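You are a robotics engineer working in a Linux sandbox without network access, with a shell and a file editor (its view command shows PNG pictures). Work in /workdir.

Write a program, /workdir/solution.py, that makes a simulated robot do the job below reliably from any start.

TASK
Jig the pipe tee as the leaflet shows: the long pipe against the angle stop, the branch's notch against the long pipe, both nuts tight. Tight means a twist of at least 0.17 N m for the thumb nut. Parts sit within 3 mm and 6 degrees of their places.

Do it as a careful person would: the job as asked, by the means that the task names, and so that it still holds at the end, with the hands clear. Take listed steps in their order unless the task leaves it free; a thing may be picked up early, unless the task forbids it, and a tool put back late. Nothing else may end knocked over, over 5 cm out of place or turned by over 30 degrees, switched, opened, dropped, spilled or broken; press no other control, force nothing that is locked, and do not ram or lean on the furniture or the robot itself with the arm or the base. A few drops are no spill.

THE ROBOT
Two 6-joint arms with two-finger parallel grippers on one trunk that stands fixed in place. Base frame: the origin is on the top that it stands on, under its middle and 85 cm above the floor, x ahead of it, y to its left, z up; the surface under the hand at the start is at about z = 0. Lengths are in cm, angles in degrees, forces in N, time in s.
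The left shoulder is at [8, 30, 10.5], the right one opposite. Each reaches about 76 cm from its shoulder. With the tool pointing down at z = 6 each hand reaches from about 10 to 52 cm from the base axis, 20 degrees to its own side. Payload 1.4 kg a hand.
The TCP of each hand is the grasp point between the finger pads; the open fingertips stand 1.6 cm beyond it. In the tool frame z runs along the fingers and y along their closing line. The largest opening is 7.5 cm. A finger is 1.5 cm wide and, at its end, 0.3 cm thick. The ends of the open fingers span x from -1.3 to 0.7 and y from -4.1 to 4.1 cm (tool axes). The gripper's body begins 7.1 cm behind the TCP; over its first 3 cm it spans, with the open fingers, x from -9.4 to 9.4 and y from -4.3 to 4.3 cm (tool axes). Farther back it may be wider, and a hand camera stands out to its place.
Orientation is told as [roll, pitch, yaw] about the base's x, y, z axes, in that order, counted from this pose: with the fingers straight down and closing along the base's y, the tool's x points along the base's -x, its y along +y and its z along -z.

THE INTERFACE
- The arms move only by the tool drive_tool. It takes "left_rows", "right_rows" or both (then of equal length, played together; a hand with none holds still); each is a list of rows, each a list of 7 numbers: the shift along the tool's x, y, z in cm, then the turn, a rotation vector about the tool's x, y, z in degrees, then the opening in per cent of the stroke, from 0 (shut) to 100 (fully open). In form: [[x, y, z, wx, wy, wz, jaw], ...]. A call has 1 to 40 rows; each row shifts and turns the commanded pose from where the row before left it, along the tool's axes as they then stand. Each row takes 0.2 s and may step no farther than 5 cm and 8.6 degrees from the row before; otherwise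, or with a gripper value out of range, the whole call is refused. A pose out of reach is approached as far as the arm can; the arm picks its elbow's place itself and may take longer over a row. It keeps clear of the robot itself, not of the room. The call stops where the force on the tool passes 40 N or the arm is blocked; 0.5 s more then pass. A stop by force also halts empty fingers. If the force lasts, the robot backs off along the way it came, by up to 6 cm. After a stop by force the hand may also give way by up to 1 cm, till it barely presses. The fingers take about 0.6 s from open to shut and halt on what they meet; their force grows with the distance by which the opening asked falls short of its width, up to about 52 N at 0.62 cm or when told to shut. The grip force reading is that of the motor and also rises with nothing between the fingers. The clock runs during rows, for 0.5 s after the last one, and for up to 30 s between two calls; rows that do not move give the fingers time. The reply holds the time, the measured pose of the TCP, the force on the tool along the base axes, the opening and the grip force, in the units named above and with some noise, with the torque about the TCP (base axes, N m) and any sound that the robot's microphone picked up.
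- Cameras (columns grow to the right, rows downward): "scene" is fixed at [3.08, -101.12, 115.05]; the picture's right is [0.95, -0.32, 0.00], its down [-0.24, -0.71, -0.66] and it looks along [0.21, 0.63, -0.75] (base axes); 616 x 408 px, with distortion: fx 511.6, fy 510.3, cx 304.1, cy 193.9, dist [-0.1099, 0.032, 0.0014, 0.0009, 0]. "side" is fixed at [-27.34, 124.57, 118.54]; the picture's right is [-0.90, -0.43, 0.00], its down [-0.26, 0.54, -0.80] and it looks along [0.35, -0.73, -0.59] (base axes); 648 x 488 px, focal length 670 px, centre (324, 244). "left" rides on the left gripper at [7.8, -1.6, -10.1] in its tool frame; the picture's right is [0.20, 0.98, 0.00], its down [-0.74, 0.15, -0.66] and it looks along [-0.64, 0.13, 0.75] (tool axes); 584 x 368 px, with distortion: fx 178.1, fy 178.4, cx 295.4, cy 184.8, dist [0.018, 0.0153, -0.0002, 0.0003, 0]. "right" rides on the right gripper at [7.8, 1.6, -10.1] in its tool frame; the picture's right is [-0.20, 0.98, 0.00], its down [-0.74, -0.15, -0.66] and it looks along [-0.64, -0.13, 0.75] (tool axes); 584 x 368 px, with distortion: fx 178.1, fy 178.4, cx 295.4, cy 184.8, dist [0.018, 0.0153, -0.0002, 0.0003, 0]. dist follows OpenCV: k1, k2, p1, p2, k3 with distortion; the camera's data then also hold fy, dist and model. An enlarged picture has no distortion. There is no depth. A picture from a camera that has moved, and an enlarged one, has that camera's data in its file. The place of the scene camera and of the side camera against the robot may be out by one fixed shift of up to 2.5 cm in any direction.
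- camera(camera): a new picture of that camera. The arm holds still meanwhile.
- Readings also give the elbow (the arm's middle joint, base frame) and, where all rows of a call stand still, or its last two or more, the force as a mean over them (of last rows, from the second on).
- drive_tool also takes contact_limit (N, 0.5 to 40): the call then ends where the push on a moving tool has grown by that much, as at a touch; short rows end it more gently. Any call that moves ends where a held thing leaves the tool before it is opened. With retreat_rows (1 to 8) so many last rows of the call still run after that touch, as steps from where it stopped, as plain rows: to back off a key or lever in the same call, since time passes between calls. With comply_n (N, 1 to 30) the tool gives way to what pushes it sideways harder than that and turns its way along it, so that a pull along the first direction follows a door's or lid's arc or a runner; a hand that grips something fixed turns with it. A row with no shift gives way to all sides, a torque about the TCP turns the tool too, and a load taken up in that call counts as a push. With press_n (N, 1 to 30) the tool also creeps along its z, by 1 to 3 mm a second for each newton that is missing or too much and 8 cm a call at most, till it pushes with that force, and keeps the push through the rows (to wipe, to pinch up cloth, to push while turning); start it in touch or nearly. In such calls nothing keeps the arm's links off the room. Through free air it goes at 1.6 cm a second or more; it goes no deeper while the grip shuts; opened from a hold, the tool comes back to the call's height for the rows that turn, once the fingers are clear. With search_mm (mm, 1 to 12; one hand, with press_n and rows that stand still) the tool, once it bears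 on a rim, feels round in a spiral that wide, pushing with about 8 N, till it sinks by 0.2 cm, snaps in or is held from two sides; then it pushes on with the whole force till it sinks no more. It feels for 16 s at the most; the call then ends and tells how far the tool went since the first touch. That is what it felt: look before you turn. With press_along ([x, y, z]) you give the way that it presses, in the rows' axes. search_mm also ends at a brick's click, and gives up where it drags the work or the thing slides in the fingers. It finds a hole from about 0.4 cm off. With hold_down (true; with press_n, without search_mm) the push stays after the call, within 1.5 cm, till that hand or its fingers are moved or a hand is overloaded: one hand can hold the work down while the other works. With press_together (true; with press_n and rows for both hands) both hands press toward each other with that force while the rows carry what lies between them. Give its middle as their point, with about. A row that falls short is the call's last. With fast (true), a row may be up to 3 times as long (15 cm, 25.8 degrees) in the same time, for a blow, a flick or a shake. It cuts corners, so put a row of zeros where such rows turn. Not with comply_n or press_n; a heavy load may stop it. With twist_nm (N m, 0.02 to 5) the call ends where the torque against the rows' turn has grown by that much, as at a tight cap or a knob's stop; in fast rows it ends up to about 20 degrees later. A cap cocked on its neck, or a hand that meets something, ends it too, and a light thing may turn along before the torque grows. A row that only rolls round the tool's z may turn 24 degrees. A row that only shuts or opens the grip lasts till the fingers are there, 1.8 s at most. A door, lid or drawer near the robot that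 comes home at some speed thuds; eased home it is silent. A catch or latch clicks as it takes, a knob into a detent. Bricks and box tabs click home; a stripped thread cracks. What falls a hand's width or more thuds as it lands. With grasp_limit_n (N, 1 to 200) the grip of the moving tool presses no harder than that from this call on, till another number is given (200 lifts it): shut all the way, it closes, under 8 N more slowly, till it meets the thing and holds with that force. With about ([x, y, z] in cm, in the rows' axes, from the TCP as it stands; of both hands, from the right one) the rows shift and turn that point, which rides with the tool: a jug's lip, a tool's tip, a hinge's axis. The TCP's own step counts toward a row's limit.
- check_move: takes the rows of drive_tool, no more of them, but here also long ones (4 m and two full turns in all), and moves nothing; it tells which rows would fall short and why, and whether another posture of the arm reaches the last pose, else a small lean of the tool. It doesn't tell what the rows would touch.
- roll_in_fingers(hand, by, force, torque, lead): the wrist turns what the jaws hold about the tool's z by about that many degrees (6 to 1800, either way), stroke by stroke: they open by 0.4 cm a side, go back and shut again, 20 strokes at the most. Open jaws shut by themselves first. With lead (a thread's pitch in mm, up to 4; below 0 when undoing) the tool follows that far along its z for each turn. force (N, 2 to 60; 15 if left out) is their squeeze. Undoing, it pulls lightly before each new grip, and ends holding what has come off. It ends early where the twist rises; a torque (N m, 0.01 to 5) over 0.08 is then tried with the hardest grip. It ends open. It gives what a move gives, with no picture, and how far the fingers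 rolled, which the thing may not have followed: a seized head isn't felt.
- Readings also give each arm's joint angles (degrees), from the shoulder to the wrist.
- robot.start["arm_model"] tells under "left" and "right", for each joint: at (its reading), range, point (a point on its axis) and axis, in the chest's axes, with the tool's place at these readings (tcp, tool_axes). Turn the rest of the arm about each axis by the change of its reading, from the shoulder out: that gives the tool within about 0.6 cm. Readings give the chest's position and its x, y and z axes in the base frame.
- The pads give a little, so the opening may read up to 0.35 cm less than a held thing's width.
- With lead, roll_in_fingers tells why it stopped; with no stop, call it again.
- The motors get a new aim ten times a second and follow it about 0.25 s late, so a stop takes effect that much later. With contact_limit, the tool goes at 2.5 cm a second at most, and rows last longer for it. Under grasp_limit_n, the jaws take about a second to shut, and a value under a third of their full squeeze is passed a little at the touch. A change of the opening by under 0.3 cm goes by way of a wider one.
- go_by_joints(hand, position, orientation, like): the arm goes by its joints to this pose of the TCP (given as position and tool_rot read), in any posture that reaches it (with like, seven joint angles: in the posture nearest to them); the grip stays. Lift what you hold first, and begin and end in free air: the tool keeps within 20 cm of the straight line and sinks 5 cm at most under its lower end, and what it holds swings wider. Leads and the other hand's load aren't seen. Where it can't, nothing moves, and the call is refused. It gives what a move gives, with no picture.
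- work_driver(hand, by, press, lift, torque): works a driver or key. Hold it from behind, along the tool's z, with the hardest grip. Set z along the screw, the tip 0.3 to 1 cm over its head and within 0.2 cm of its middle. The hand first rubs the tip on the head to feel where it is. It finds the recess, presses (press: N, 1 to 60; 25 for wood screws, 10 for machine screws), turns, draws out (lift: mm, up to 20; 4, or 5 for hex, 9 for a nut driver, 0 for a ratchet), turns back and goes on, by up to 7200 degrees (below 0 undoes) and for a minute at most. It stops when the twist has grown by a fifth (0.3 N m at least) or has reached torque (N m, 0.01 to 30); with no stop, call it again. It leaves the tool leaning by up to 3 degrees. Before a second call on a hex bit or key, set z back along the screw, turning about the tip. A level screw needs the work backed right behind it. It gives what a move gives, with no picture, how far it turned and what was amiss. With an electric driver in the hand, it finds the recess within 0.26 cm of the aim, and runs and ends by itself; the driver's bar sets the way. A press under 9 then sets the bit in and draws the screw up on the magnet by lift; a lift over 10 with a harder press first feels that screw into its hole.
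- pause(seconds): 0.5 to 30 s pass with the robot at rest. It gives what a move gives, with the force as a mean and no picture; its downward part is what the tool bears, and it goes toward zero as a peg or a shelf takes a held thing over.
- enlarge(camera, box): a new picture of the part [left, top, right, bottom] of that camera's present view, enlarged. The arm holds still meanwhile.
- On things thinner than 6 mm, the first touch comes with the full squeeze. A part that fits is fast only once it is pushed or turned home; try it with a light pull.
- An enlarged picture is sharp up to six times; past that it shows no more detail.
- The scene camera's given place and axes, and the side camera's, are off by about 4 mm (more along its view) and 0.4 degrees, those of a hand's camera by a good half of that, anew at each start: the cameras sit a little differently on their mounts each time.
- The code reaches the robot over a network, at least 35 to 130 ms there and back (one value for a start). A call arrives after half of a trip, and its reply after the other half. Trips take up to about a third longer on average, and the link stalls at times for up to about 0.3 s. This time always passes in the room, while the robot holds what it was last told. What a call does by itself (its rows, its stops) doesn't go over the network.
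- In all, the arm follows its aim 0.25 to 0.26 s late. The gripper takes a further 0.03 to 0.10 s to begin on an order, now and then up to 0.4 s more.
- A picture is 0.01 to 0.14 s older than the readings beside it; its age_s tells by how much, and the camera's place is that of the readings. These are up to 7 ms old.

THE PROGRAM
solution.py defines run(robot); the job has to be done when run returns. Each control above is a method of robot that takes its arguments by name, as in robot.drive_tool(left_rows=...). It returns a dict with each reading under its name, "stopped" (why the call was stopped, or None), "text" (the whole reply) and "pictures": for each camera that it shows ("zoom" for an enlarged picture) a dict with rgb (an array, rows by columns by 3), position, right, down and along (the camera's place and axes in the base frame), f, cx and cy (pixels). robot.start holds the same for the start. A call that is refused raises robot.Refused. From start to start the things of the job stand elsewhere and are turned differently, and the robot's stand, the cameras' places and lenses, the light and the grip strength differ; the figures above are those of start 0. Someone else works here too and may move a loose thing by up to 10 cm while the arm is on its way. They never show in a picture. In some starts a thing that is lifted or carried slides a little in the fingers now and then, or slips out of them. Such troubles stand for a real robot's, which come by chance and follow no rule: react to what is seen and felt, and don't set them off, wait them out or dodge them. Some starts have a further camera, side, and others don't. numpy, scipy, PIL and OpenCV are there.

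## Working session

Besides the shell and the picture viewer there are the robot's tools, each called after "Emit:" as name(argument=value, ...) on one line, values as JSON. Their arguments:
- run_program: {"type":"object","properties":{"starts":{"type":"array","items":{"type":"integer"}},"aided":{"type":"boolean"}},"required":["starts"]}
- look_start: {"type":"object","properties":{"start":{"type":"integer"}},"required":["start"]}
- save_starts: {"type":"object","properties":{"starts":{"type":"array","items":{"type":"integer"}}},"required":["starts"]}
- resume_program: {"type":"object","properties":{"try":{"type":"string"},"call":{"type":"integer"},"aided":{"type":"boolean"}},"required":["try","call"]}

Start 0 reads:
time_s: 0.0
left_position: [39.86, 29.73, 12.86]
left_tool_rot: [-0.3, -0.2, 0.3]
left_contact_force: [-0.7, -0.2, 0.3]
left_moment: [-0.02, 0.03, 0.04]
left_opening: 7.5
left_gripper_force: 0.1
left_joint angles: [0.3, 24.8, 0.0, 73.3, 81.6, 89.7, 0.5]
left_elbow: [19.11, 29.91, 34.51]
right_position: [39.88, -29.79, 13.09]
right_tool_rot: [0.2, -0.3, -0.3]
right_contact_force: [-0.8, 0.4, 0.5]
right_moment: [0.02, -0.02, 0.0]
right_opening: 7.5
right_gripper_force: 0.0
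right_joint angles: [0.2, 24.8, 0.0, 72.9, 82.0, 89.8, 0.5]
right_elbow: [19.12, -30.0, 34.5]
chest position: [-0.01, -0.0, 10.49]
chest axes: [[1.0, 0.0, 0.0], [0.0, 1.0, 0.0], [0.0, 0.0, 1.0]]
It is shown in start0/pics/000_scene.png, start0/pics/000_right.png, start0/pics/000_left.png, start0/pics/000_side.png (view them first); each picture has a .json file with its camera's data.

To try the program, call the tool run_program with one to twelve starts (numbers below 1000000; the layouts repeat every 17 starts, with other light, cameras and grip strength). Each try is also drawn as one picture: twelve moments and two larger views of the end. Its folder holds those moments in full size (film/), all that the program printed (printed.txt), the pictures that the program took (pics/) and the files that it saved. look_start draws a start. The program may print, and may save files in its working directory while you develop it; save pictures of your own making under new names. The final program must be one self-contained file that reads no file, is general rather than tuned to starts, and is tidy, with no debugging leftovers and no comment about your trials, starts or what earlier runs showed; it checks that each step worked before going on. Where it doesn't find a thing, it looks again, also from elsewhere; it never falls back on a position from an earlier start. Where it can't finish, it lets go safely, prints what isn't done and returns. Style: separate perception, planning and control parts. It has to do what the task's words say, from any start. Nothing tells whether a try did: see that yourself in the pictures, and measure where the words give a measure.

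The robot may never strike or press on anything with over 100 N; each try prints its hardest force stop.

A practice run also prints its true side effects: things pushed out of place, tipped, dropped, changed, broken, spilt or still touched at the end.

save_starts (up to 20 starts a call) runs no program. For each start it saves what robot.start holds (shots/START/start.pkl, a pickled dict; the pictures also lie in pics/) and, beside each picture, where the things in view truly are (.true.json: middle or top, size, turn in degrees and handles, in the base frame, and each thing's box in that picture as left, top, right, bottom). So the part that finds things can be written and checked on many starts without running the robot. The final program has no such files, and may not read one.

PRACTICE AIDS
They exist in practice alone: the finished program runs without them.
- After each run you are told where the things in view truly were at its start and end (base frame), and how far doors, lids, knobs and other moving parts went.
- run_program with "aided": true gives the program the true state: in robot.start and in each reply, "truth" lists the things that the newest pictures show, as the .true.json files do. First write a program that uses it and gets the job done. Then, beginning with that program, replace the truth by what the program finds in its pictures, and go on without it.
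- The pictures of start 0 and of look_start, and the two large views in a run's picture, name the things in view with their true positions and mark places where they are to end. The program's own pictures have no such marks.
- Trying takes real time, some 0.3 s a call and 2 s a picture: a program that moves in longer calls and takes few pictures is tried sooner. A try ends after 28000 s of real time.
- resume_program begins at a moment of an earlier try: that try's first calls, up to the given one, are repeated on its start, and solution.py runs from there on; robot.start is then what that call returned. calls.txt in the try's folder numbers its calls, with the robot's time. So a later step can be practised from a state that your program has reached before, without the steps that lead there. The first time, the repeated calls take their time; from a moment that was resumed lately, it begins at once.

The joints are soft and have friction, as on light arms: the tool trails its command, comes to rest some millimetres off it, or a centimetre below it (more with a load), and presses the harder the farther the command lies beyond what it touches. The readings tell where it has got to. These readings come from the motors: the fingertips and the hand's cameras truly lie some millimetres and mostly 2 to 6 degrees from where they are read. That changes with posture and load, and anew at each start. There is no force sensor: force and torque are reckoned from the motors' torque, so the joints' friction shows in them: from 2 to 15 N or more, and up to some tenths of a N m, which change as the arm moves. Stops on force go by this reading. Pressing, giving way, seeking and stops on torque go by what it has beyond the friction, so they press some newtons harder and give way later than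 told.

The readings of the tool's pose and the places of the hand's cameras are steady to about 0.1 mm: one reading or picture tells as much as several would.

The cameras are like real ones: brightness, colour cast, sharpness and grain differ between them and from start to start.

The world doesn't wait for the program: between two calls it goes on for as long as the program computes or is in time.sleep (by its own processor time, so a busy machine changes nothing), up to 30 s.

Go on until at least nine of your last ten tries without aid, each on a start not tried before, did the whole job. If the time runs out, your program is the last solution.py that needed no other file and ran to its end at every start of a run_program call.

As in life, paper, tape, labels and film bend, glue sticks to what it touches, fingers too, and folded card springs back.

```bash
cd /workdir; ls -laR . | head -60; cat start0/pics/*.json; nproc; python3 -c "import cv2,scipy,numpy;print(cv2.__version__,scipy.__version__,numpy.__version__)"
```

```text
.:
total 16
drwxr-xr-x  4 agent agent 4096 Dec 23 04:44 .
drwxr-xr-x 22 root  root  4096 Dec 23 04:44 ..
drwxr-xr-x  2 agent agent 4096 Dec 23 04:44 pics
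drwxr-xr-x  3 agent agent 4096 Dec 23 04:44 start0

./pics:
total 8
drwxr-xr-x 2 agent agent 4096 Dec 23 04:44 .
drwxr-xr-x 4 agent agent 4096 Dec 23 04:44 ..

./start0:
total 12
drwxr-xr-x 3 agent agent 4096 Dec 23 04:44 .
drwxr-xr-x 4 agent agent 4096 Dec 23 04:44 ..
drwxr-xr-x 2 agent agent 4096 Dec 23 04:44 pics

./start0/pics:
total 1680
drwxr-xr-x 2 agent agent   4096 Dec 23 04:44 .
drwxr-xr-x 3 agent agent   4096 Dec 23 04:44 ..
-rw-r--r-- 1 agent agent    272 Jan  1  1970 000_left.json
-rw-r--r-- 1 agent agent 299544 Jan  1  1970 000_left.png
-rw-r--r-- 1 agent agent    270 Jan  1  1970 000_right.json
-rw-r--r-- 1 agent agent 355273 Jan  1  1970 000_right.png
-rw-r--r-- 1 agent agent    274 Jan  1  1970 000_scene.json
-rw-r--r-- 1 agent agent 452977 Jan  1  1970 000_scene.png
-rw-r--r-- 1 agent agent    198 Jan  1  1970 000_side.json
-rw-r--r-- 1 agent agent 578845 Jan  1  1970 000_side.png
{"position": [31.96, 28.08, 23.03], "right": [-0.2072, 0.9783, -0.0047], "down": [0.7358, 0.1589, 0.6583], "along": [0.6447, 0.1329, -0.7527], "f": 178.1, "cx": 295.4, "cy": 184.8, "fy": 178.4, "dist": [0.018, 0.0153, -0.0002, 0.0003, 0], "model": "radial", "age_s": 0.04}{"position": [32.09, -28.17, 23.1], "right": [0.2079, 0.9782, 0.0057], "down": [0.7348, -0.16, 0.6592], "along": [0.6457, -0.1329, -0.752], "f": 178.1, "cx": 295.4, "cy": 184.8, "fy": 178.4, "dist": [0.018, 0.0153, -0.0002, 0.0003, 0], "model": "radial", "age_s": 0.016}{"position": [3.08, -101.12, 115.05], "right": [0.9486, -0.3165, 0.0], "down": [-0.2365, -0.7088, -0.6646], "along": [0.2104, 0.6305, -0.7472], "f": 511.6, "cx": 304.1, "cy": 193.9, "fy": 510.3, "dist": [-0.1099, 0.032, 0.0014, 0.0009, 0], "model": "radial", "age_s": 0.051}{"position": [-27.34, 124.57, 118.54], "right": [-0.9015, -0.4327, 0.0],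 "down": [-0.2572, 0.5357, -0.8043], "along": [0.348, -0.7251, -0.5943], "f": 670.4, "cx": 324.0, "cy": 244.0, "age_s": 0.046}2
4.12.0 1.16.1 2.3.5
```

View /workdir/start0/pics/000_scene.png

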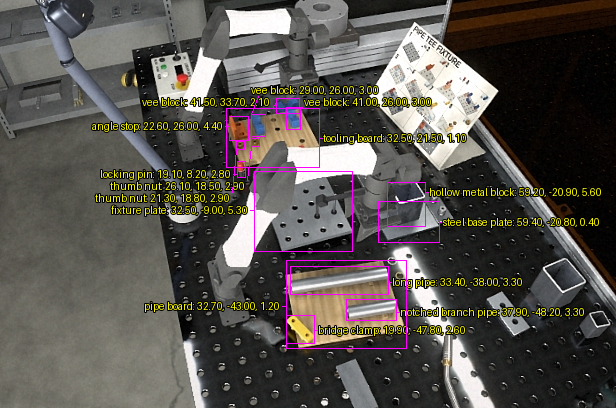

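View /workdir/start0/pics/000_right.png

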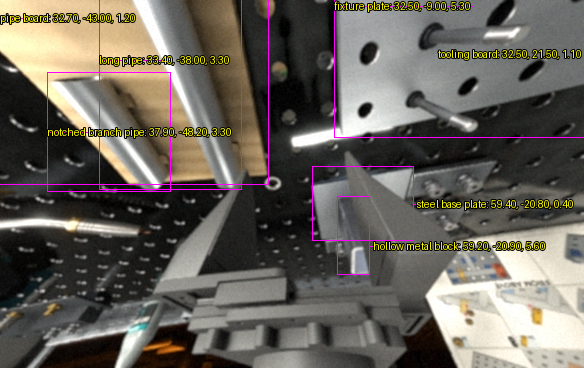

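View /workdir/start0/pics/000_left.png

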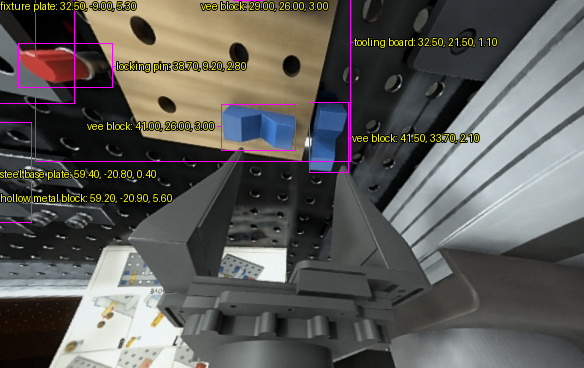

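View /workdir/start0/pics/000_side.png

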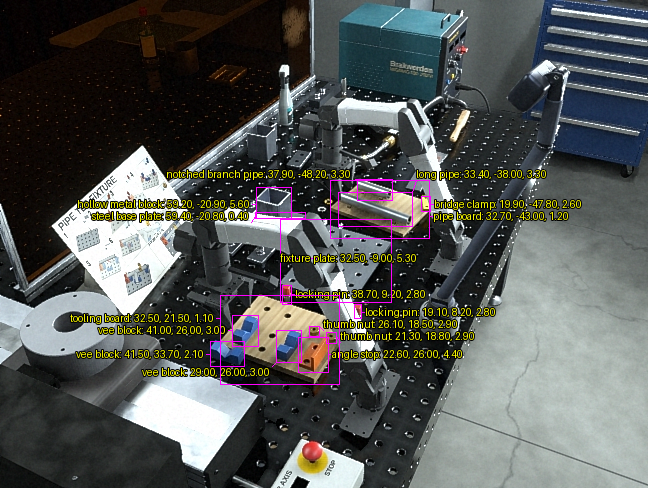

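Emit:
save_starts(starts=[0,1,2,3,4,5,6,7,8,9,10,11,12,13,14,15,16])

```text
shots/0: start.pkl, pics/000_scene.true.json, pics/000_right.true.json, pics/000_left.true.json, pics/000_side.true.json
shots/1: start.pkl, pics/000_scene.true.json, pics/000_right.true.json, pics/000_left.true.json, pics/000_side.true.json
shots/2: start.pkl, pics/000_scene.true.json, pics/000_right.true.json, pics/000_left.true.json, pics/000_side.true.json
shots/3: start.pkl, pics/000_scene.true.json, pics/000_right.true.json, pics/000_left.true.json, pics/000_side.true.json
shots/4: start.pkl, pics/000_scene.true.json, pics/000_right.true.json, pics/000_left.true.json, pics/000_side.true.json
shots/5: start.pkl, pics/000_scene.true.json, pics/000_right.true.json, pics/000_left.true.json, pics/000_side.true.json
shots/6: start.pkl, pics/000_scene.true.json, pics/000_right.true.json, pics/000_left.true.json, pics/000_side.true.json
shots/7: start.pkl, pics/000_scene.true.json, pics/000_right.true.json, pics/000_left.true.json, pics/000_side.true.json
shots/8: start.pkl, pics/000_scene.true.json, pics/000_right.true.json, pics/000_left.true.json, pics/000_side.true.json
shots/9: start.pkl, pics/000_scene.true.json, pics/000_right.true.json, pics/000_left.true.json, pics/000_side.true.json
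shots/10: start.pkl, pics/000_scene.true.json, pics/000_right.true.json, pics/000_left.true.json, pics/000_side.true.json
shots/11: start.pkl, pics/000_scene.true.json, pics/000_right.true.json, pics/000_left.true.json, pics/000_side.true.json
shots/12: start.pkl, pics/000_scene.true.json, pics/000_right.true.json, pics/000_left.true.json, pics/000_side.true.json
shots/13: start.pkl, pics/000_scene.true.json, pics/000_right.true.json, pics/000_left.true.json, pics/000_side.true.json
shots/14: start.pkl, pics/000_scene.true.json, pics/000_right.true.json, pics/000_left.true.json, pics/000_side.true.json
shots/15: start.pkl, pics/000_scene.true.json, pics/000_right.true.json, pics/000_left.true.json, pics/000_side.true.json
shots/16: start.pkl, pics/000_scene.true.json, pics/000_right.true.json, pics/000_left.true.json, pics/000_side.true.json
```

```bash
cd /workdir; ls -R shots | head -40; cat shots/0/pics/*scene*.true.json; python3 -c "
import pickle
s=pickle.load(open('shots/0/start.pkl','rb'))
for k,v in s.items():
    if k!='pictures': print(k,':',v)
print({k:{kk:(vv if kk!='rgb' else vv.shape) for kk,vv in v.items()} for k,v in s['pictures'].items()})
"
```

```text
shots:
0
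1
10
11
12
13
14
15
16
2
3
4
5
6
7
8
9

shots/0:
pics
start.pkl

shots/0/pics:
000_left.json
000_left.png
000_left.true.json
000_right.json
000_right.png
000_right.true.json
000_scene.json
000_scene.png
000_scene.true.json
000_side.json
000_side.png
000_side.true.json

shots/1:
pics
start.pkl
{"time_s": 0.0, "things": [{"name": "vee block", "centre": [41.0, 26.0, 3.0], "size": [7.4, 2.8, 4.2], "yaw": -90.0, "tilt": 0, "foot_top_z": [0.9, 5.1], "box": [286, 107, 300, 129]}, {"name": "vee block", "centre": [41.5, 33.7, 2.1], "size": [7.4, 2.8, 4.2], "yaw": -176.0, "tilt": 0, "foot_top_z": [0.0, 4.2], "box": [276, 98, 299, 113]}, {"name": "vee block", "centre": [29.0, 26.0, 3.0], "size": [7.4, 2.8, 4.2], "yaw": -90.0, "tilt": 0, "foot_top_z": [0.9, 5.1], "box": [251, 114, 265, 136]}, {"name": "angle stop", "centre": [22.6, 26.0, 4.4], "size": [7.4, 4.2, 4.6], "yaw": -90.0, "tilt": 0, "foot_top_z": [2.1, 6.7], "box": [229, 116, 248, 140]}, {"name": "locking pin", "centre": [38.7, 9.2, 2.8], "size": [2.2, 2.2, 5.6], "yaw": -23.0, "tilt": 0, "foot_top_z": [0.0, 5.6]}, {"name": "locking pin", "centre": [19.1, 8.2, 2.8], "size": [2.2, 2.2, 5.6], "yaw": -180.0, "tilt": 0, "foot_top_z": [0.0, 5.6], "box": [237, 161, 245, 177]}, {"name": "long pipe", "centre": [33.4, -38.0, 3.3], "size": [3.4, 3.4, 24.5], "yaw": -98.0, "tilt": 90, "foot_top_z": [1.5, 5.0], "box": [290, 266, 388, 294]}, {"name": "notched branch pipe", "centre": [37.9, -48.2, 3.3], "size": [3.4, 3.4, 11.8], "yaw": -98.0, "tilt": 90, "foot_top_z": [1.5, 5.0], "box": [346, 299, 396, 320]}, {"name": "bridge clamp", "centre": [19.9, -47.8, 2.6], "size": [7.4, 2.2, 2.1], "yaw": -66.0, "tilt": 0, "foot_top_z": [1.6, 3.7], "box": [286, 315, 314, 343]}, {"name": "thumb nut", "centre": [26.1, 18.5, 2.9], "size": [2.5, 2.5, 1.6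], "yaw": -171.0, "tilt": 0, "foot_top_z": [2.1, 3.7], "box": [251, 138, 259, 146]}, {"name": "thumb nut", "centre": [21.3, 18.8, 2.9], "size": [2.5, 2.5, 1.6], "yaw": -147.0, "tilt": 0, "foot_top_z": [2.1, 3.7], "box": [236, 141, 244, 149]}, {"name": "tooling board", "centre": [32.5, 21.5, 1.1], "size": [20.0, 26.0, 2.1], "yaw": -90.0, "tilt": 0, "foot_top_z": [0.0, 2.1], "box": [226, 108, 319, 167]}, {"name": "pipe board", "centre": [32.7, -43.0, 1.2], "size": [20.0, 26.0, 2.3], "yaw": -98.0, "tilt": 0, "foot_top_z": [0.0, 2.3], "box": [286, 260, 406, 348]}, {"name": "hollow metal block", "centre": [59.2, -20.9, 5.6], "size": [8.0, 8.0, 9.6], "yaw": -90.0, "tilt": 0, "foot_top_z": [0.8, 10.5], "box": [387, 182, 425, 226]}, {"name": "fixture plate", "centre": [32.5, -9.0, 5.3], "size": [30.0, 20.0, 10.5], "yaw": -90.0, "tilt": 0, "foot_top_z": [0.0, 10.5], "box": [254, 171, 352, 251]}, {"name": "steel base plate", "centre": [59.4, -20.8, 0.4], "size": [15.7, 16.0, 0.8], "yaw": -90.0, "tilt": 0, "foot_top_z": [0.0, 0.8], "box": [378, 201, 439, 242]}]}stopped : None
text : time_s: 0.0
left_position: [39.86, 29.73, 12.86]
left_tool_rot: [-0.3, -0.2, 0.3]
left_contact_force: [-0.7, -0.2, 0.3]
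left_moment: [-0.02, 0.03, 0.04]
left_opening: 7.5
left_gripper_force: 0.1
left_joint angles: [0.3, 24.8, 0.0, 73.3, 81.6, 89.7, 0.5]
left_elbow: [19.11, 29.91, 34.51]
right_position: [39.88, -29.79, 13.09]
right_tool_rot: [0.2, -0.3, -0.3]
right_contact_force: [-0.8, 0.4, 0.5]
right_moment: [0.02, -0.02, 0.0]
right_opening: 7.5
right_gripper_force: 0.0
right_joint angles: [0.2, 24.8, 0.0, 72.9, 82.0, 89.8, 0.5]
right_elbow: [19.12, -30.0, 34.5]
chest position: [-0.01, -0.0, 10.49]
chest axes: [[1.0, 0.0, 0.0], [0.0, 1.0, 0.0], [0.0, 0.0, 1.0]]
time_s : 0.0
left_position : [39.86, 29.73, 12.86]
left_tool_rot : [-0.3, -0.2, 0.3]
left_contact_force : [-0.7, -0.2, 0.3]
left_moment : [-0.02, 0.03, 0.04]
left_opening : 7.5
left_gripper_force : 0.1
left_joint angles : [0.3, 24.8, 0.0, 73.3, 81.6, 89.7, 0.5]
left_elbow : [19.11, 29.91, 34.51]
right_position : [39.88, -29.79, 13.09]
right_tool_rot : [0.2, -0.3, -0.3]
right_contact_force : [-0.8, 0.4, 0.5]
right_moment : [0.02, -0.02, 0.0]
right_opening : 7.5
right_gripper_force : 0.0
right_joint angles : [0.2, 24.8, 0.0, 72.9, 82.0, 89.8, 0.5]
right_elbow : [19.12, -30.0, 34.5]
chest position : [-0.01, -0.0, 10.49]
chest axes : [[1.0, 0.0, 0.0], [0.0, 1.0, 0.0], [0.0, 0.0, 1.0]]
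arm_model : {'left': {'at': [0.27, 24.83, 0.0, 73.32, 81.65, 89.72, 0.53], 'range': [[-148.0, 173.0], [-88.0, 118.0], [0.0, 0.0], [2.0, 175.0], [-88.0, 88.0], [2.0, 178.0], [-118.0, 118.0]], 'point': [[6.0, 30.0, -4.09], [8.0, 29.99, 0.0], [8.0, 29.99, 0.0], [19.09, 29.93, 23.96], [44.19, 29.81, 26.43], [48.16, 29.8, 19.04], [44.23, 29.8, 15.5]], 'axis': [[0.0, 0.0, -1.0], [0.0048, 1.0, 0.0], [0.0, 0.0, 0.0], [0.0048, 1.0, 0.0], [0.0048, 1.0, 0.0], [1.0, -0.0048, 0.0035], [-0.0035, 0.0049, 1.0]], 'slides': [False, False, False, False, False, False, False], 'tcp': [39.87, 29.72, 2.38], 'tool_axes': [[-1.0, -0.0044, -0.0034], [-0.0044, 1.0, -0.005], [0.0035, -0.0049, -1.0]]}, 'right': {'at': [0.19, 24.81, 0.0, 72.89, 81.99, 89.77, 0.48], 'range': [[-148.0, 173.0], [-88.0, 118.0], [0.0, 0.0], [2.0, 175.0], [-88.0, 88.0], [2.0, 178.0], [-118.0, 118.0]], 'point': [[6.0, -30.0, -4.09], [8.0, -29.99, 0.0], [8.0, -29.99, 0.0], [19.08, -29.95, 23.97], [44.16, -29.87, 26.63], [48.15, -29.86, 19.25], [44.22, -29.86, 15.7]], 'axis': [[0.0, 0.0, 1.0], [-0.0034, 1.0, 0.0], [0.0, 0.0, 0.0], [-0.0034, 1.0, 0.0], [-0.0034, 1.0, 0.0], [-1.0, -0.0034, -0.0053], [0.0053, 0.004, -1.0]], 'slides': [False, False, False, False, False, False, False], 'tcp': [39.89, -29.78, 2.58], 'tool_axes': [[-1.0, 0.0049, -0.0052], [0.0049, 1.0, 0.004], [0.0053, 0.004, -1.0]]}}
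{'scene': {'position': array([   3.08, -101.12,  115.05]), 'right': array([ 0.9486, -0.3165,  0.    ]), 'down': array([-0.2365, -0.7088, -0.6646]), 'along': array([ 0.2104,  0.6305, -0.7472]), 'f': 511.6, 'cx': 304.1, 'cy': 193.9, 'fy': 510.3, 'dist': array([-0.1099,  0.032 ,  0.0014,  0.0009,  0.    ]), 'model': 'radial', 'age_s': 0.051, 'rgb': (408, 616, 3)}, 'right': {'position': array([ 32.09, -28.17,  23.1 ]), 'right': array([0.2079, 0.9782, 0.0057]), 'down': array([ 0.7348, -0.16  ,  0.6592]), 'along': array([ 0.6457, -0.1329, -0.752 ]), 'f': 178.1, 'cx': 295.4, 'cy': 184.8, 'fy': 178.4, 'dist': array([ 0.018 ,  0.0153, -0.0002,  0.0003,  0.    ]), 'model': 'radial', 'age_s': 0.016, 'rgb': (368, 584, 3)}, 'left': {'position': array([31.96, 28.08, 23.03]), 'right': array([-0.2072,  0.9783, -0.0047]), 'down': array([0.7358, 0.1589, 0.6583]), 'along': array([ 0.6447,  0.1329, -0.7527]), 'f': 178.1, 'cx': 295.4, 'cy': 184.8, 'fy': 178.4, 'dist': array([ 0.018 ,  0.0153, -0.0002,  0.0003,  0.    ]), 'model': 'radial', 'age_s': 0.04, 'rgb': (368, 584, 3)}, 'side': {'position': array([-27.34, 124.57, 118.54]), 'right': array([-0.9015, -0.4327,  0.    ]), 'down': array([-0.2572,  0.5357, -0.8043]), 'along': array([ 0.348 , -0.7251, -0.5943]), 'f': 670.4, 'cx': 324.0, 'cy': 244.0, 'age_s': 0.046, 'rgb': (488, 648, 3)}}
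```

```bash
cd /workdir; mkdir -p dev; cat > dev/summ.py <<'E'
import json,glob,pickle
import numpy as np, cv2
for s in range(17):
    th={}
    t=json.load(open(f'shots/{s}/pics/000_scene.true.json'))['things']
    print('start',s)
    for o in t:
        print('   ',o['name'],o['centre'],o['size'],o['yaw'],o['tilt'],o['foot_top_z'], {k:v for k,v in o.items() if k not in('name','centre','size','yaw','tilt','foot_top_z','box')} or '')
ims=[];ims2=[]
for s in range(17):
    st=pickle.load(open(f'shots/{s}/start.pkl','rb'))
    print(s,{k:v['rgb'].shape for k,v in st['pictures'].items()},st['pictures']['scene']['position'],st['pictures']['scene']['f'], st['left_position'],st['right_position'])
    ims.append(cv2.resize(st['pictures']['scene']['rgb'],(616,408)))
for k in range(3):
    sub=ims[k*6:k*6+6]
    while len(sub)<6: sub.append(sub[0]*0)
    cv2.imwrite(f'dev/sc{k}.png',np.vstack([np.hstack(sub[:3]),np.hstack(sub[3:])])[...,::-1])
E
python3 dev/summ.py | awk 'NR<=105 || NR>285'
```

```text
start 0
    vee block [41.0, 26.0, 3.0] [7.4, 2.8, 4.2] -90.0 0 [0.9, 5.1] 
    vee block [41.5, 33.7, 2.1] [7.4, 2.8, 4.2] -176.0 0 [0.0, 4.2] 
    vee block [29.0, 26.0, 3.0] [7.4, 2.8, 4.2] -90.0 0 [0.9, 5.1] 
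    angle stop [22.6, 26.0, 4.4] [7.4, 4.2, 4.6] -90.0 0 [2.1, 6.7] 
    locking pin [38.7, 9.2, 2.8] [2.2, 2.2, 5.6] -23.0 0 [0.0, 5.6] 
    locking pin [19.1, 8.2, 2.8] [2.2, 2.2, 5.6] -180.0 0 [0.0, 5.6] 
    long pipe [33.4, -38.0, 3.3] [3.4, 3.4, 24.5] -98.0 90 [1.5, 5.0] 
    notched branch pipe [37.9, -48.2, 3.3] [3.4, 3.4, 11.8] -98.0 90 [1.5, 5.0] 
    bridge clamp [19.9, -47.8, 2.6] [7.4, 2.2, 2.1] -66.0 0 [1.6, 3.7] 
    thumb nut [26.1, 18.5, 2.9] [2.5, 2.5, 1.6] -171.0 0 [2.1, 3.7] 
    thumb nut [21.3, 18.8, 2.9] [2.5, 2.5, 1.6] -147.0 0 [2.1, 3.7] 
    tooling board [32.5, 21.5, 1.1] [20.0, 26.0, 2.1] -90.0 0 [0.0, 2.1] 
    pipe board [32.7, -43.0, 1.2] [20.0, 26.0, 2.3] -98.0 0 [0.0, 2.3] 
    hollow metal block [59.2, -20.9, 5.6] [8.0, 8.0, 9.6] -90.0 0 [0.8, 10.5] 
    fixture plate [32.5, -9.0, 5.3] [30.0, 20.0, 10.5] -90.0 0 [0.0, 10.5] 
    steel base plate [59.4, -20.8, 0.4] [15.7, 16.0, 0.8] -90.0 0 [0.0, 0.8] 
start 1
    vee block [39.6, 47.2, 3.0] [7.4, 2.8, 4.2] -79.0 0 [0.9, 5.1] 
    vee block [33.7, 46.0, 3.0] [7.4, 2.8, 4.2] -79.0 0 [0.9, 5.1] 
    vee block [27.8, 44.9, 3.0] [7.4, 2.8, 4.2] -79.0 0 [0.9, 5.1] 
    angle stop [21.8, 45.2, 4.4] [7.4, 4.2, 4.6] 104.0 0 [2.1, 6.7] 
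    locking pin [19.3, 24.2, 2.8] [2.2, 2.2, 5.6] -166.0 0 [0.0, 5.6] 
    locking pin [36.4, 24.0, 2.8] [2.2, 2.2, 5.6] 154.0 0 [0.0, 5.6] 
    long pipe [28.2, -19.9, 3.3] [3.4, 3.4, 24.5] -78.0 90 [1.5, 5.0] 
    notched branch pipe [36.0, -28.0, 3.3] [3.4, 3.4, 11.8] -78.0 90 [1.5, 5.0] 
    bridge clamp [31.4, -36.1, 1.0] [7.4, 2.2, 2.1] 8.0 0 [0.0, 2.1] 
    thumb nut [31.6, 36.9, 2.9] [2.5, 2.5, 1.6] -150.0 0 [2.1, 3.7] 
    thumb nut [23.9, 33.4, 2.9] [2.5, 2.5, 1.6] -79.0 0 [2.1, 3.7] Traceback (most recent call last):
  File "/workdir/dev/summ.py", line 8, in <module>
    print('   ',o['name'],o['centre'],o['size'],o['yaw'],o['tilt'],o['foot_top_z'], {k:v for k,v in o.items() if k not in('name','centre','size','yaw','tilt','foot_top_z','box')} or '')
                                      ~^^^^^^^^
KeyError: 'size'
```

View /workdir/dev/sc0.png

```text
The path /workdir/dev/sc0.png does not exist. Please provide a valid path.
```

```bash
cd /workdir; sed -i "s/print('   ',o\['name'\].*/print('   ',{k:v for k,v in o.items() if k not in('box',)}.values())/" dev/summ.py; python3 dev/summ.py > dev/summ.txt; sed -e 's/dict_values//' dev/summ.txt | grep -v -e "steel base" -e hollow | cut -c1-150 | sed -n '1,500p' | grep -e start -e board -e fixture -e '^[0-9]'; grep -o '{"name": "[a-z ]*", "[a-z]*": [^}]*}' shots/1/pics/000_scene.true.json | grep -v centre
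```

```text
start 0
    (['tooling board', [32.5, 21.5, 1.1], [20.0, 26.0, 2.1], -90.0, 0, [0.0, 2.1]])
    (['pipe board', [32.7, -43.0, 1.2], [20.0, 26.0, 2.3], -98.0, 0, [0.0, 2.3]])
    (['fixture plate', [32.5, -9.0, 5.3], [30.0, 20.0, 10.5], -90.0, 0, [0.0, 10.5]])
start 1
    (['pipe board', [29.3, -24.9, 1.2], [20.0, 26.0, 2.3], -78.0, 0, [0.0, 2.3]])
    (['tooling board', [32.1, 41.1, 1.1], [20.0, 26.0, 2.1], -79.0, 0, [0.0, 2.1]])
start 2
    (['tooling board', [31.1, 29.7, 1.1], [20.0, 26.0, 2.1], -90.0, 0, [0.0, 2.1]])
    (['pipe board', [28.1, -30.0, 1.2], [20.0, 26.0, 2.3], -80.0, 0, [0.0, 2.3]])
start 3
    (['tooling board', [28.8, 20.9, 1.1], [20.0, 26.0, 2.1], -107.0, 0, [0.0, 2.1]])
    (['pipe board', [31.4, -42.3, 1.2], [20.0, 26.0, 2.3], -97.0, 0, [0.0, 2.3]])
    (['fixture plate', [32.5, -9.0, 5.3], [30.0, 20.0, 10.5], -90.0, 0, [0.0, 10.5]])
start 4
    (['tooling board', [29.2, 24.7, 1.1], [20.0, 26.0, 2.1], -99.0, 0, [0.0, 2.1]])
    (['pipe board', [31.4, -43.4, 1.2], [20.0, 26.0, 2.3], -93.0, 0, [0.0, 2.3]])
    (['fixture plate', [32.5, -9.0, 5.3], [30.0, 20.0, 10.5], -90.0, 0, [0.0, 10.5]])
start 5
    (['pipe board', [33.6, -8.2, 1.2], [20.0, 26.0, 2.3], -93.0, 0, [0.0, 2.3]])
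start 6
    (['tooling board', [32.5, 26.5, 1.1], [20.0, 26.0, 2.1], -90.0, 0, [0.0, 2.1]])
    (['pipe board', [25.9, -35.3, 1.2], [20.0, 26.0, 2.3], -94.0, 0, [0.0, 2.3]])
    (['fixture plate', [32.5, -4.0, 5.3], [30.0, 20.0, 10.5], -90.0, 0, [0.0, 10.5]])
start 7
    (['pipe board', [33.0, -20.1, 1.2], [20.0, 26.0, 2.3], -89.0, 0, [0.0, 2.3]])
    (['tooling board', [27.2, 44.6, 1.1], [20.0, 26.0, 2.1], -89.0, 0, [0.0, 2.1]])
start 8
    (['pipe board', [34.2, -38.8, 1.2], [20.0, 26.0, 2.3], -88.0, 0, [0.0, 2.3]])
    (['tooling board', [32.5, 21.5, 1.1], [20.0, 26.0, 2.1], -90.0, 0, [0.0, 2.1]])
    (['fixture plate', [32.5, -9.0, 5.3], [30.0, 20.0, 10.5], -90.0, 0, [0.0, 10.5]])
start 9
    (['pipe board', [33.9, -31.3, 1.2], [20.0, 26.0, 2.3], -100.0, 0, [0.0, 2.3]])
    (['tooling board', [28.4, 29.7, 1.1], [20.0, 26.0, 2.1], -84.0, 0, [0.0, 2.1]])
start 10
start 11
    (['pipe board', [33.4, -39.8, 1.2], [20.0, 26.0, 2.3], -89.0, 0, [0.0, 2.3]])
    (['tooling board', [29.4, 23.4, 1.1], [20.0, 26.0, 2.1], -82.0, 0, [0.0, 2.1]])
    (['fixture plate', [32.5, -9.0, 5.3], [30.0, 20.0, 10.5], -90.0, 0, [0.0, 10.5]])
start 12
    (['tooling board', [27.2, 22.6, 1.1], [20.0, 26.0, 2.1], -94.0, 0, [0.0, 2.1]])
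    (['pipe board', [28.9, -39.6, 1.2], [20.0, 26.0, 2.3], -106.0, 0, [0.0, 2.3]])
    (['fixture plate', [32.5, -9.0, 5.3], [30.0, 20.0, 10.5], -90.0, 0, [0.0, 10.5]])
start 13
    (['pipe board', [33.2, -29.0, 1.2], [20.0, 26.0, 2.3], -89.0, 0, [0.0, 2.3]])
    (['tooling board', [32.5, 31.5, 1.1], [20.0, 26.0, 2.1], -90.0, 0, [0.0, 2.1]])
start 14
    (['tooling board', [32.5, 36.5, 1.1], [20.0, 26.0, 2.1], -90.0, 0, [0.0, 2.1]])
    (['pipe board', [29.2, -24.1, 1.2], [20.0, 26.0, 2.3], -90.0, 0, [0.0, 2.3]])
    (['fixture plate', [32.5, 6.0, 5.3], [30.0, 20.0, 10.5], -90.0, 0, [0.0, 10.5]])
start 15
    (['pipe board', [33.5, -39.8, 1.2], [20.0, 26.0, 2.3], -91.0, 0, [0.0, 2.3]])
    (['tooling board', [27.8, 24.1, 1.1], [20.0, 26.0, 2.1], -89.0, 0, [0.0, 2.1]])
    (['fixture plate', [32.5, -9.0, 5.3], [30.0, 20.0, 10.5], -90.0, 0, [0.0, 10.5]])
start 16
    (['fixture plate', [32.5, 41.0, 5.3], [30.0, 20.0, 10.5], -90.0, 0, [0.0, 10.5]])
0 {'scene': (408, 616, 3), 'right': (368, 584, 3), 'left': (368, 584, 3), 'side': (488, 648, 3)} [   3.08 -101.12  115.05] 511.6 [39.86, 29.73, 12.86]
1 {'scene': (408, 616, 3), 'right': (368, 584, 3), 'left': (368, 584, 3), 'side': (488, 648, 3)} [-18.96 -84.91 100.64] 511.6 [21.62, 62.39, 13.59] [3
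2 {'scene': (408, 616, 3), 'right': (368, 584, 3), 'left': (368, 584, 3), 'side': (488, 648, 3)} [-11.71 133.95 111.92] 511.6 [39.97, 29.73, 11.45] [3
3 {'scene': (408, 616, 3), 'right': (368, 584, 3), 'left': (368, 584, 3), 'side': (488, 648, 3)} [ -9.65 -79.4   81.03] 422.3 [39.87, 29.7, 13.17] [39
4 {'scene': (408, 616, 3), 'right': (368, 584, 3), 'left': (368, 584, 3), 'side': (488, 648, 3)} [ 13.89 -62.12 100.74] 355.9 [39.79, 29.75, 13.18] [3
5 {'scene': (408, 616, 3), 'right': (368, 584, 3), 'left': (368, 584, 3), 'side': (488, 648, 3)} [18.6  88.69 99.51] 437.4 [6.97, 57.06, 13.18] [39.92
6 {'scene': (408, 616, 3), 'right': (368, 584, 3), 'left': (368, 584, 3), 'side': (488, 648, 3)} [-1.24 74.77 73.5 ] 419.0 [39.65, 29.71, 13.66] [39.7
7 {'scene': (408, 616, 3), 'right': (368, 584, 3), 'left': (368, 584, 3), 'side': (488, 648, 3)} [ 15.24  29.99 114.28] 358.3 [15.88, 53.96, 13.33] [3
8 {'scene': (408, 616, 3), 'right': (368, 584, 3), 'left': (368, 584, 3), 'side': (488, 648, 3)} [ -1.54 -50.3  101.36] 344.4 [39.88, 29.74, 13.41] [3
9 {'scene': (408, 616, 3), 'right': (368, 584, 3), 'left': (368, 584, 3), 'side': (488, 648, 3)} [  2.07 -56.02  94.  ] 396.9 [19.76, 52.17, 12.15] [3
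10 {'scene': (408, 616, 3), 'right': (368, 584, 3), 'left': (368, 584, 3), 'side': (488, 648, 3)} [-16.96 -57.74  74.91] 499.1 [8.6, 64.2, 12.71] [39.
11 {'scene': (408, 616, 3), 'right': (368, 584, 3), 'left': (368, 584, 3), 'side': (488, 648, 3)} [-11.31 -80.49 117.23] 511.6 [39.9, 29.75, 13.17] [3
12 {'scene': (408, 616, 3), 'right': (368, 584, 3), 'left': (368, 584, 3), 'side': (488, 648, 3)} [ -5.5  -88.97 118.84] 511.6 [39.94, 29.77, 11.58] [
13 {'scene': (408, 616, 3), 'right': (368, 584, 3), 'left': (368, 584, 3), 'side': (488, 648, 3)} [-51.78 110.45 122.63] 511.6 [39.6, 29.75, 13.3] [39
14 {'scene': (408, 616, 3), 'right': (368, 584, 3), 'left': (368, 584, 3), 'side': (488, 648, 3)} [22.93 71.67 91.2 ] 390.5 [39.78, 29.72, 13.2] [39.8
15 {'scene': (408, 616, 3), 'right': (368, 584, 3), 'left': (368, 584, 3), 'side': (488, 648, 3)} [-13.98 -91.63 114.28] 504.7 [39.86, 29.75, 13.05] [
16 {'scene': (408, 616, 3), 'right': (368, 584, 3), 'left': (368, 584, 3), 'side': (488, 648, 3)} [  9.72 124.   126.05] 482.4 [39.86, 29.73, 13.16] [
```

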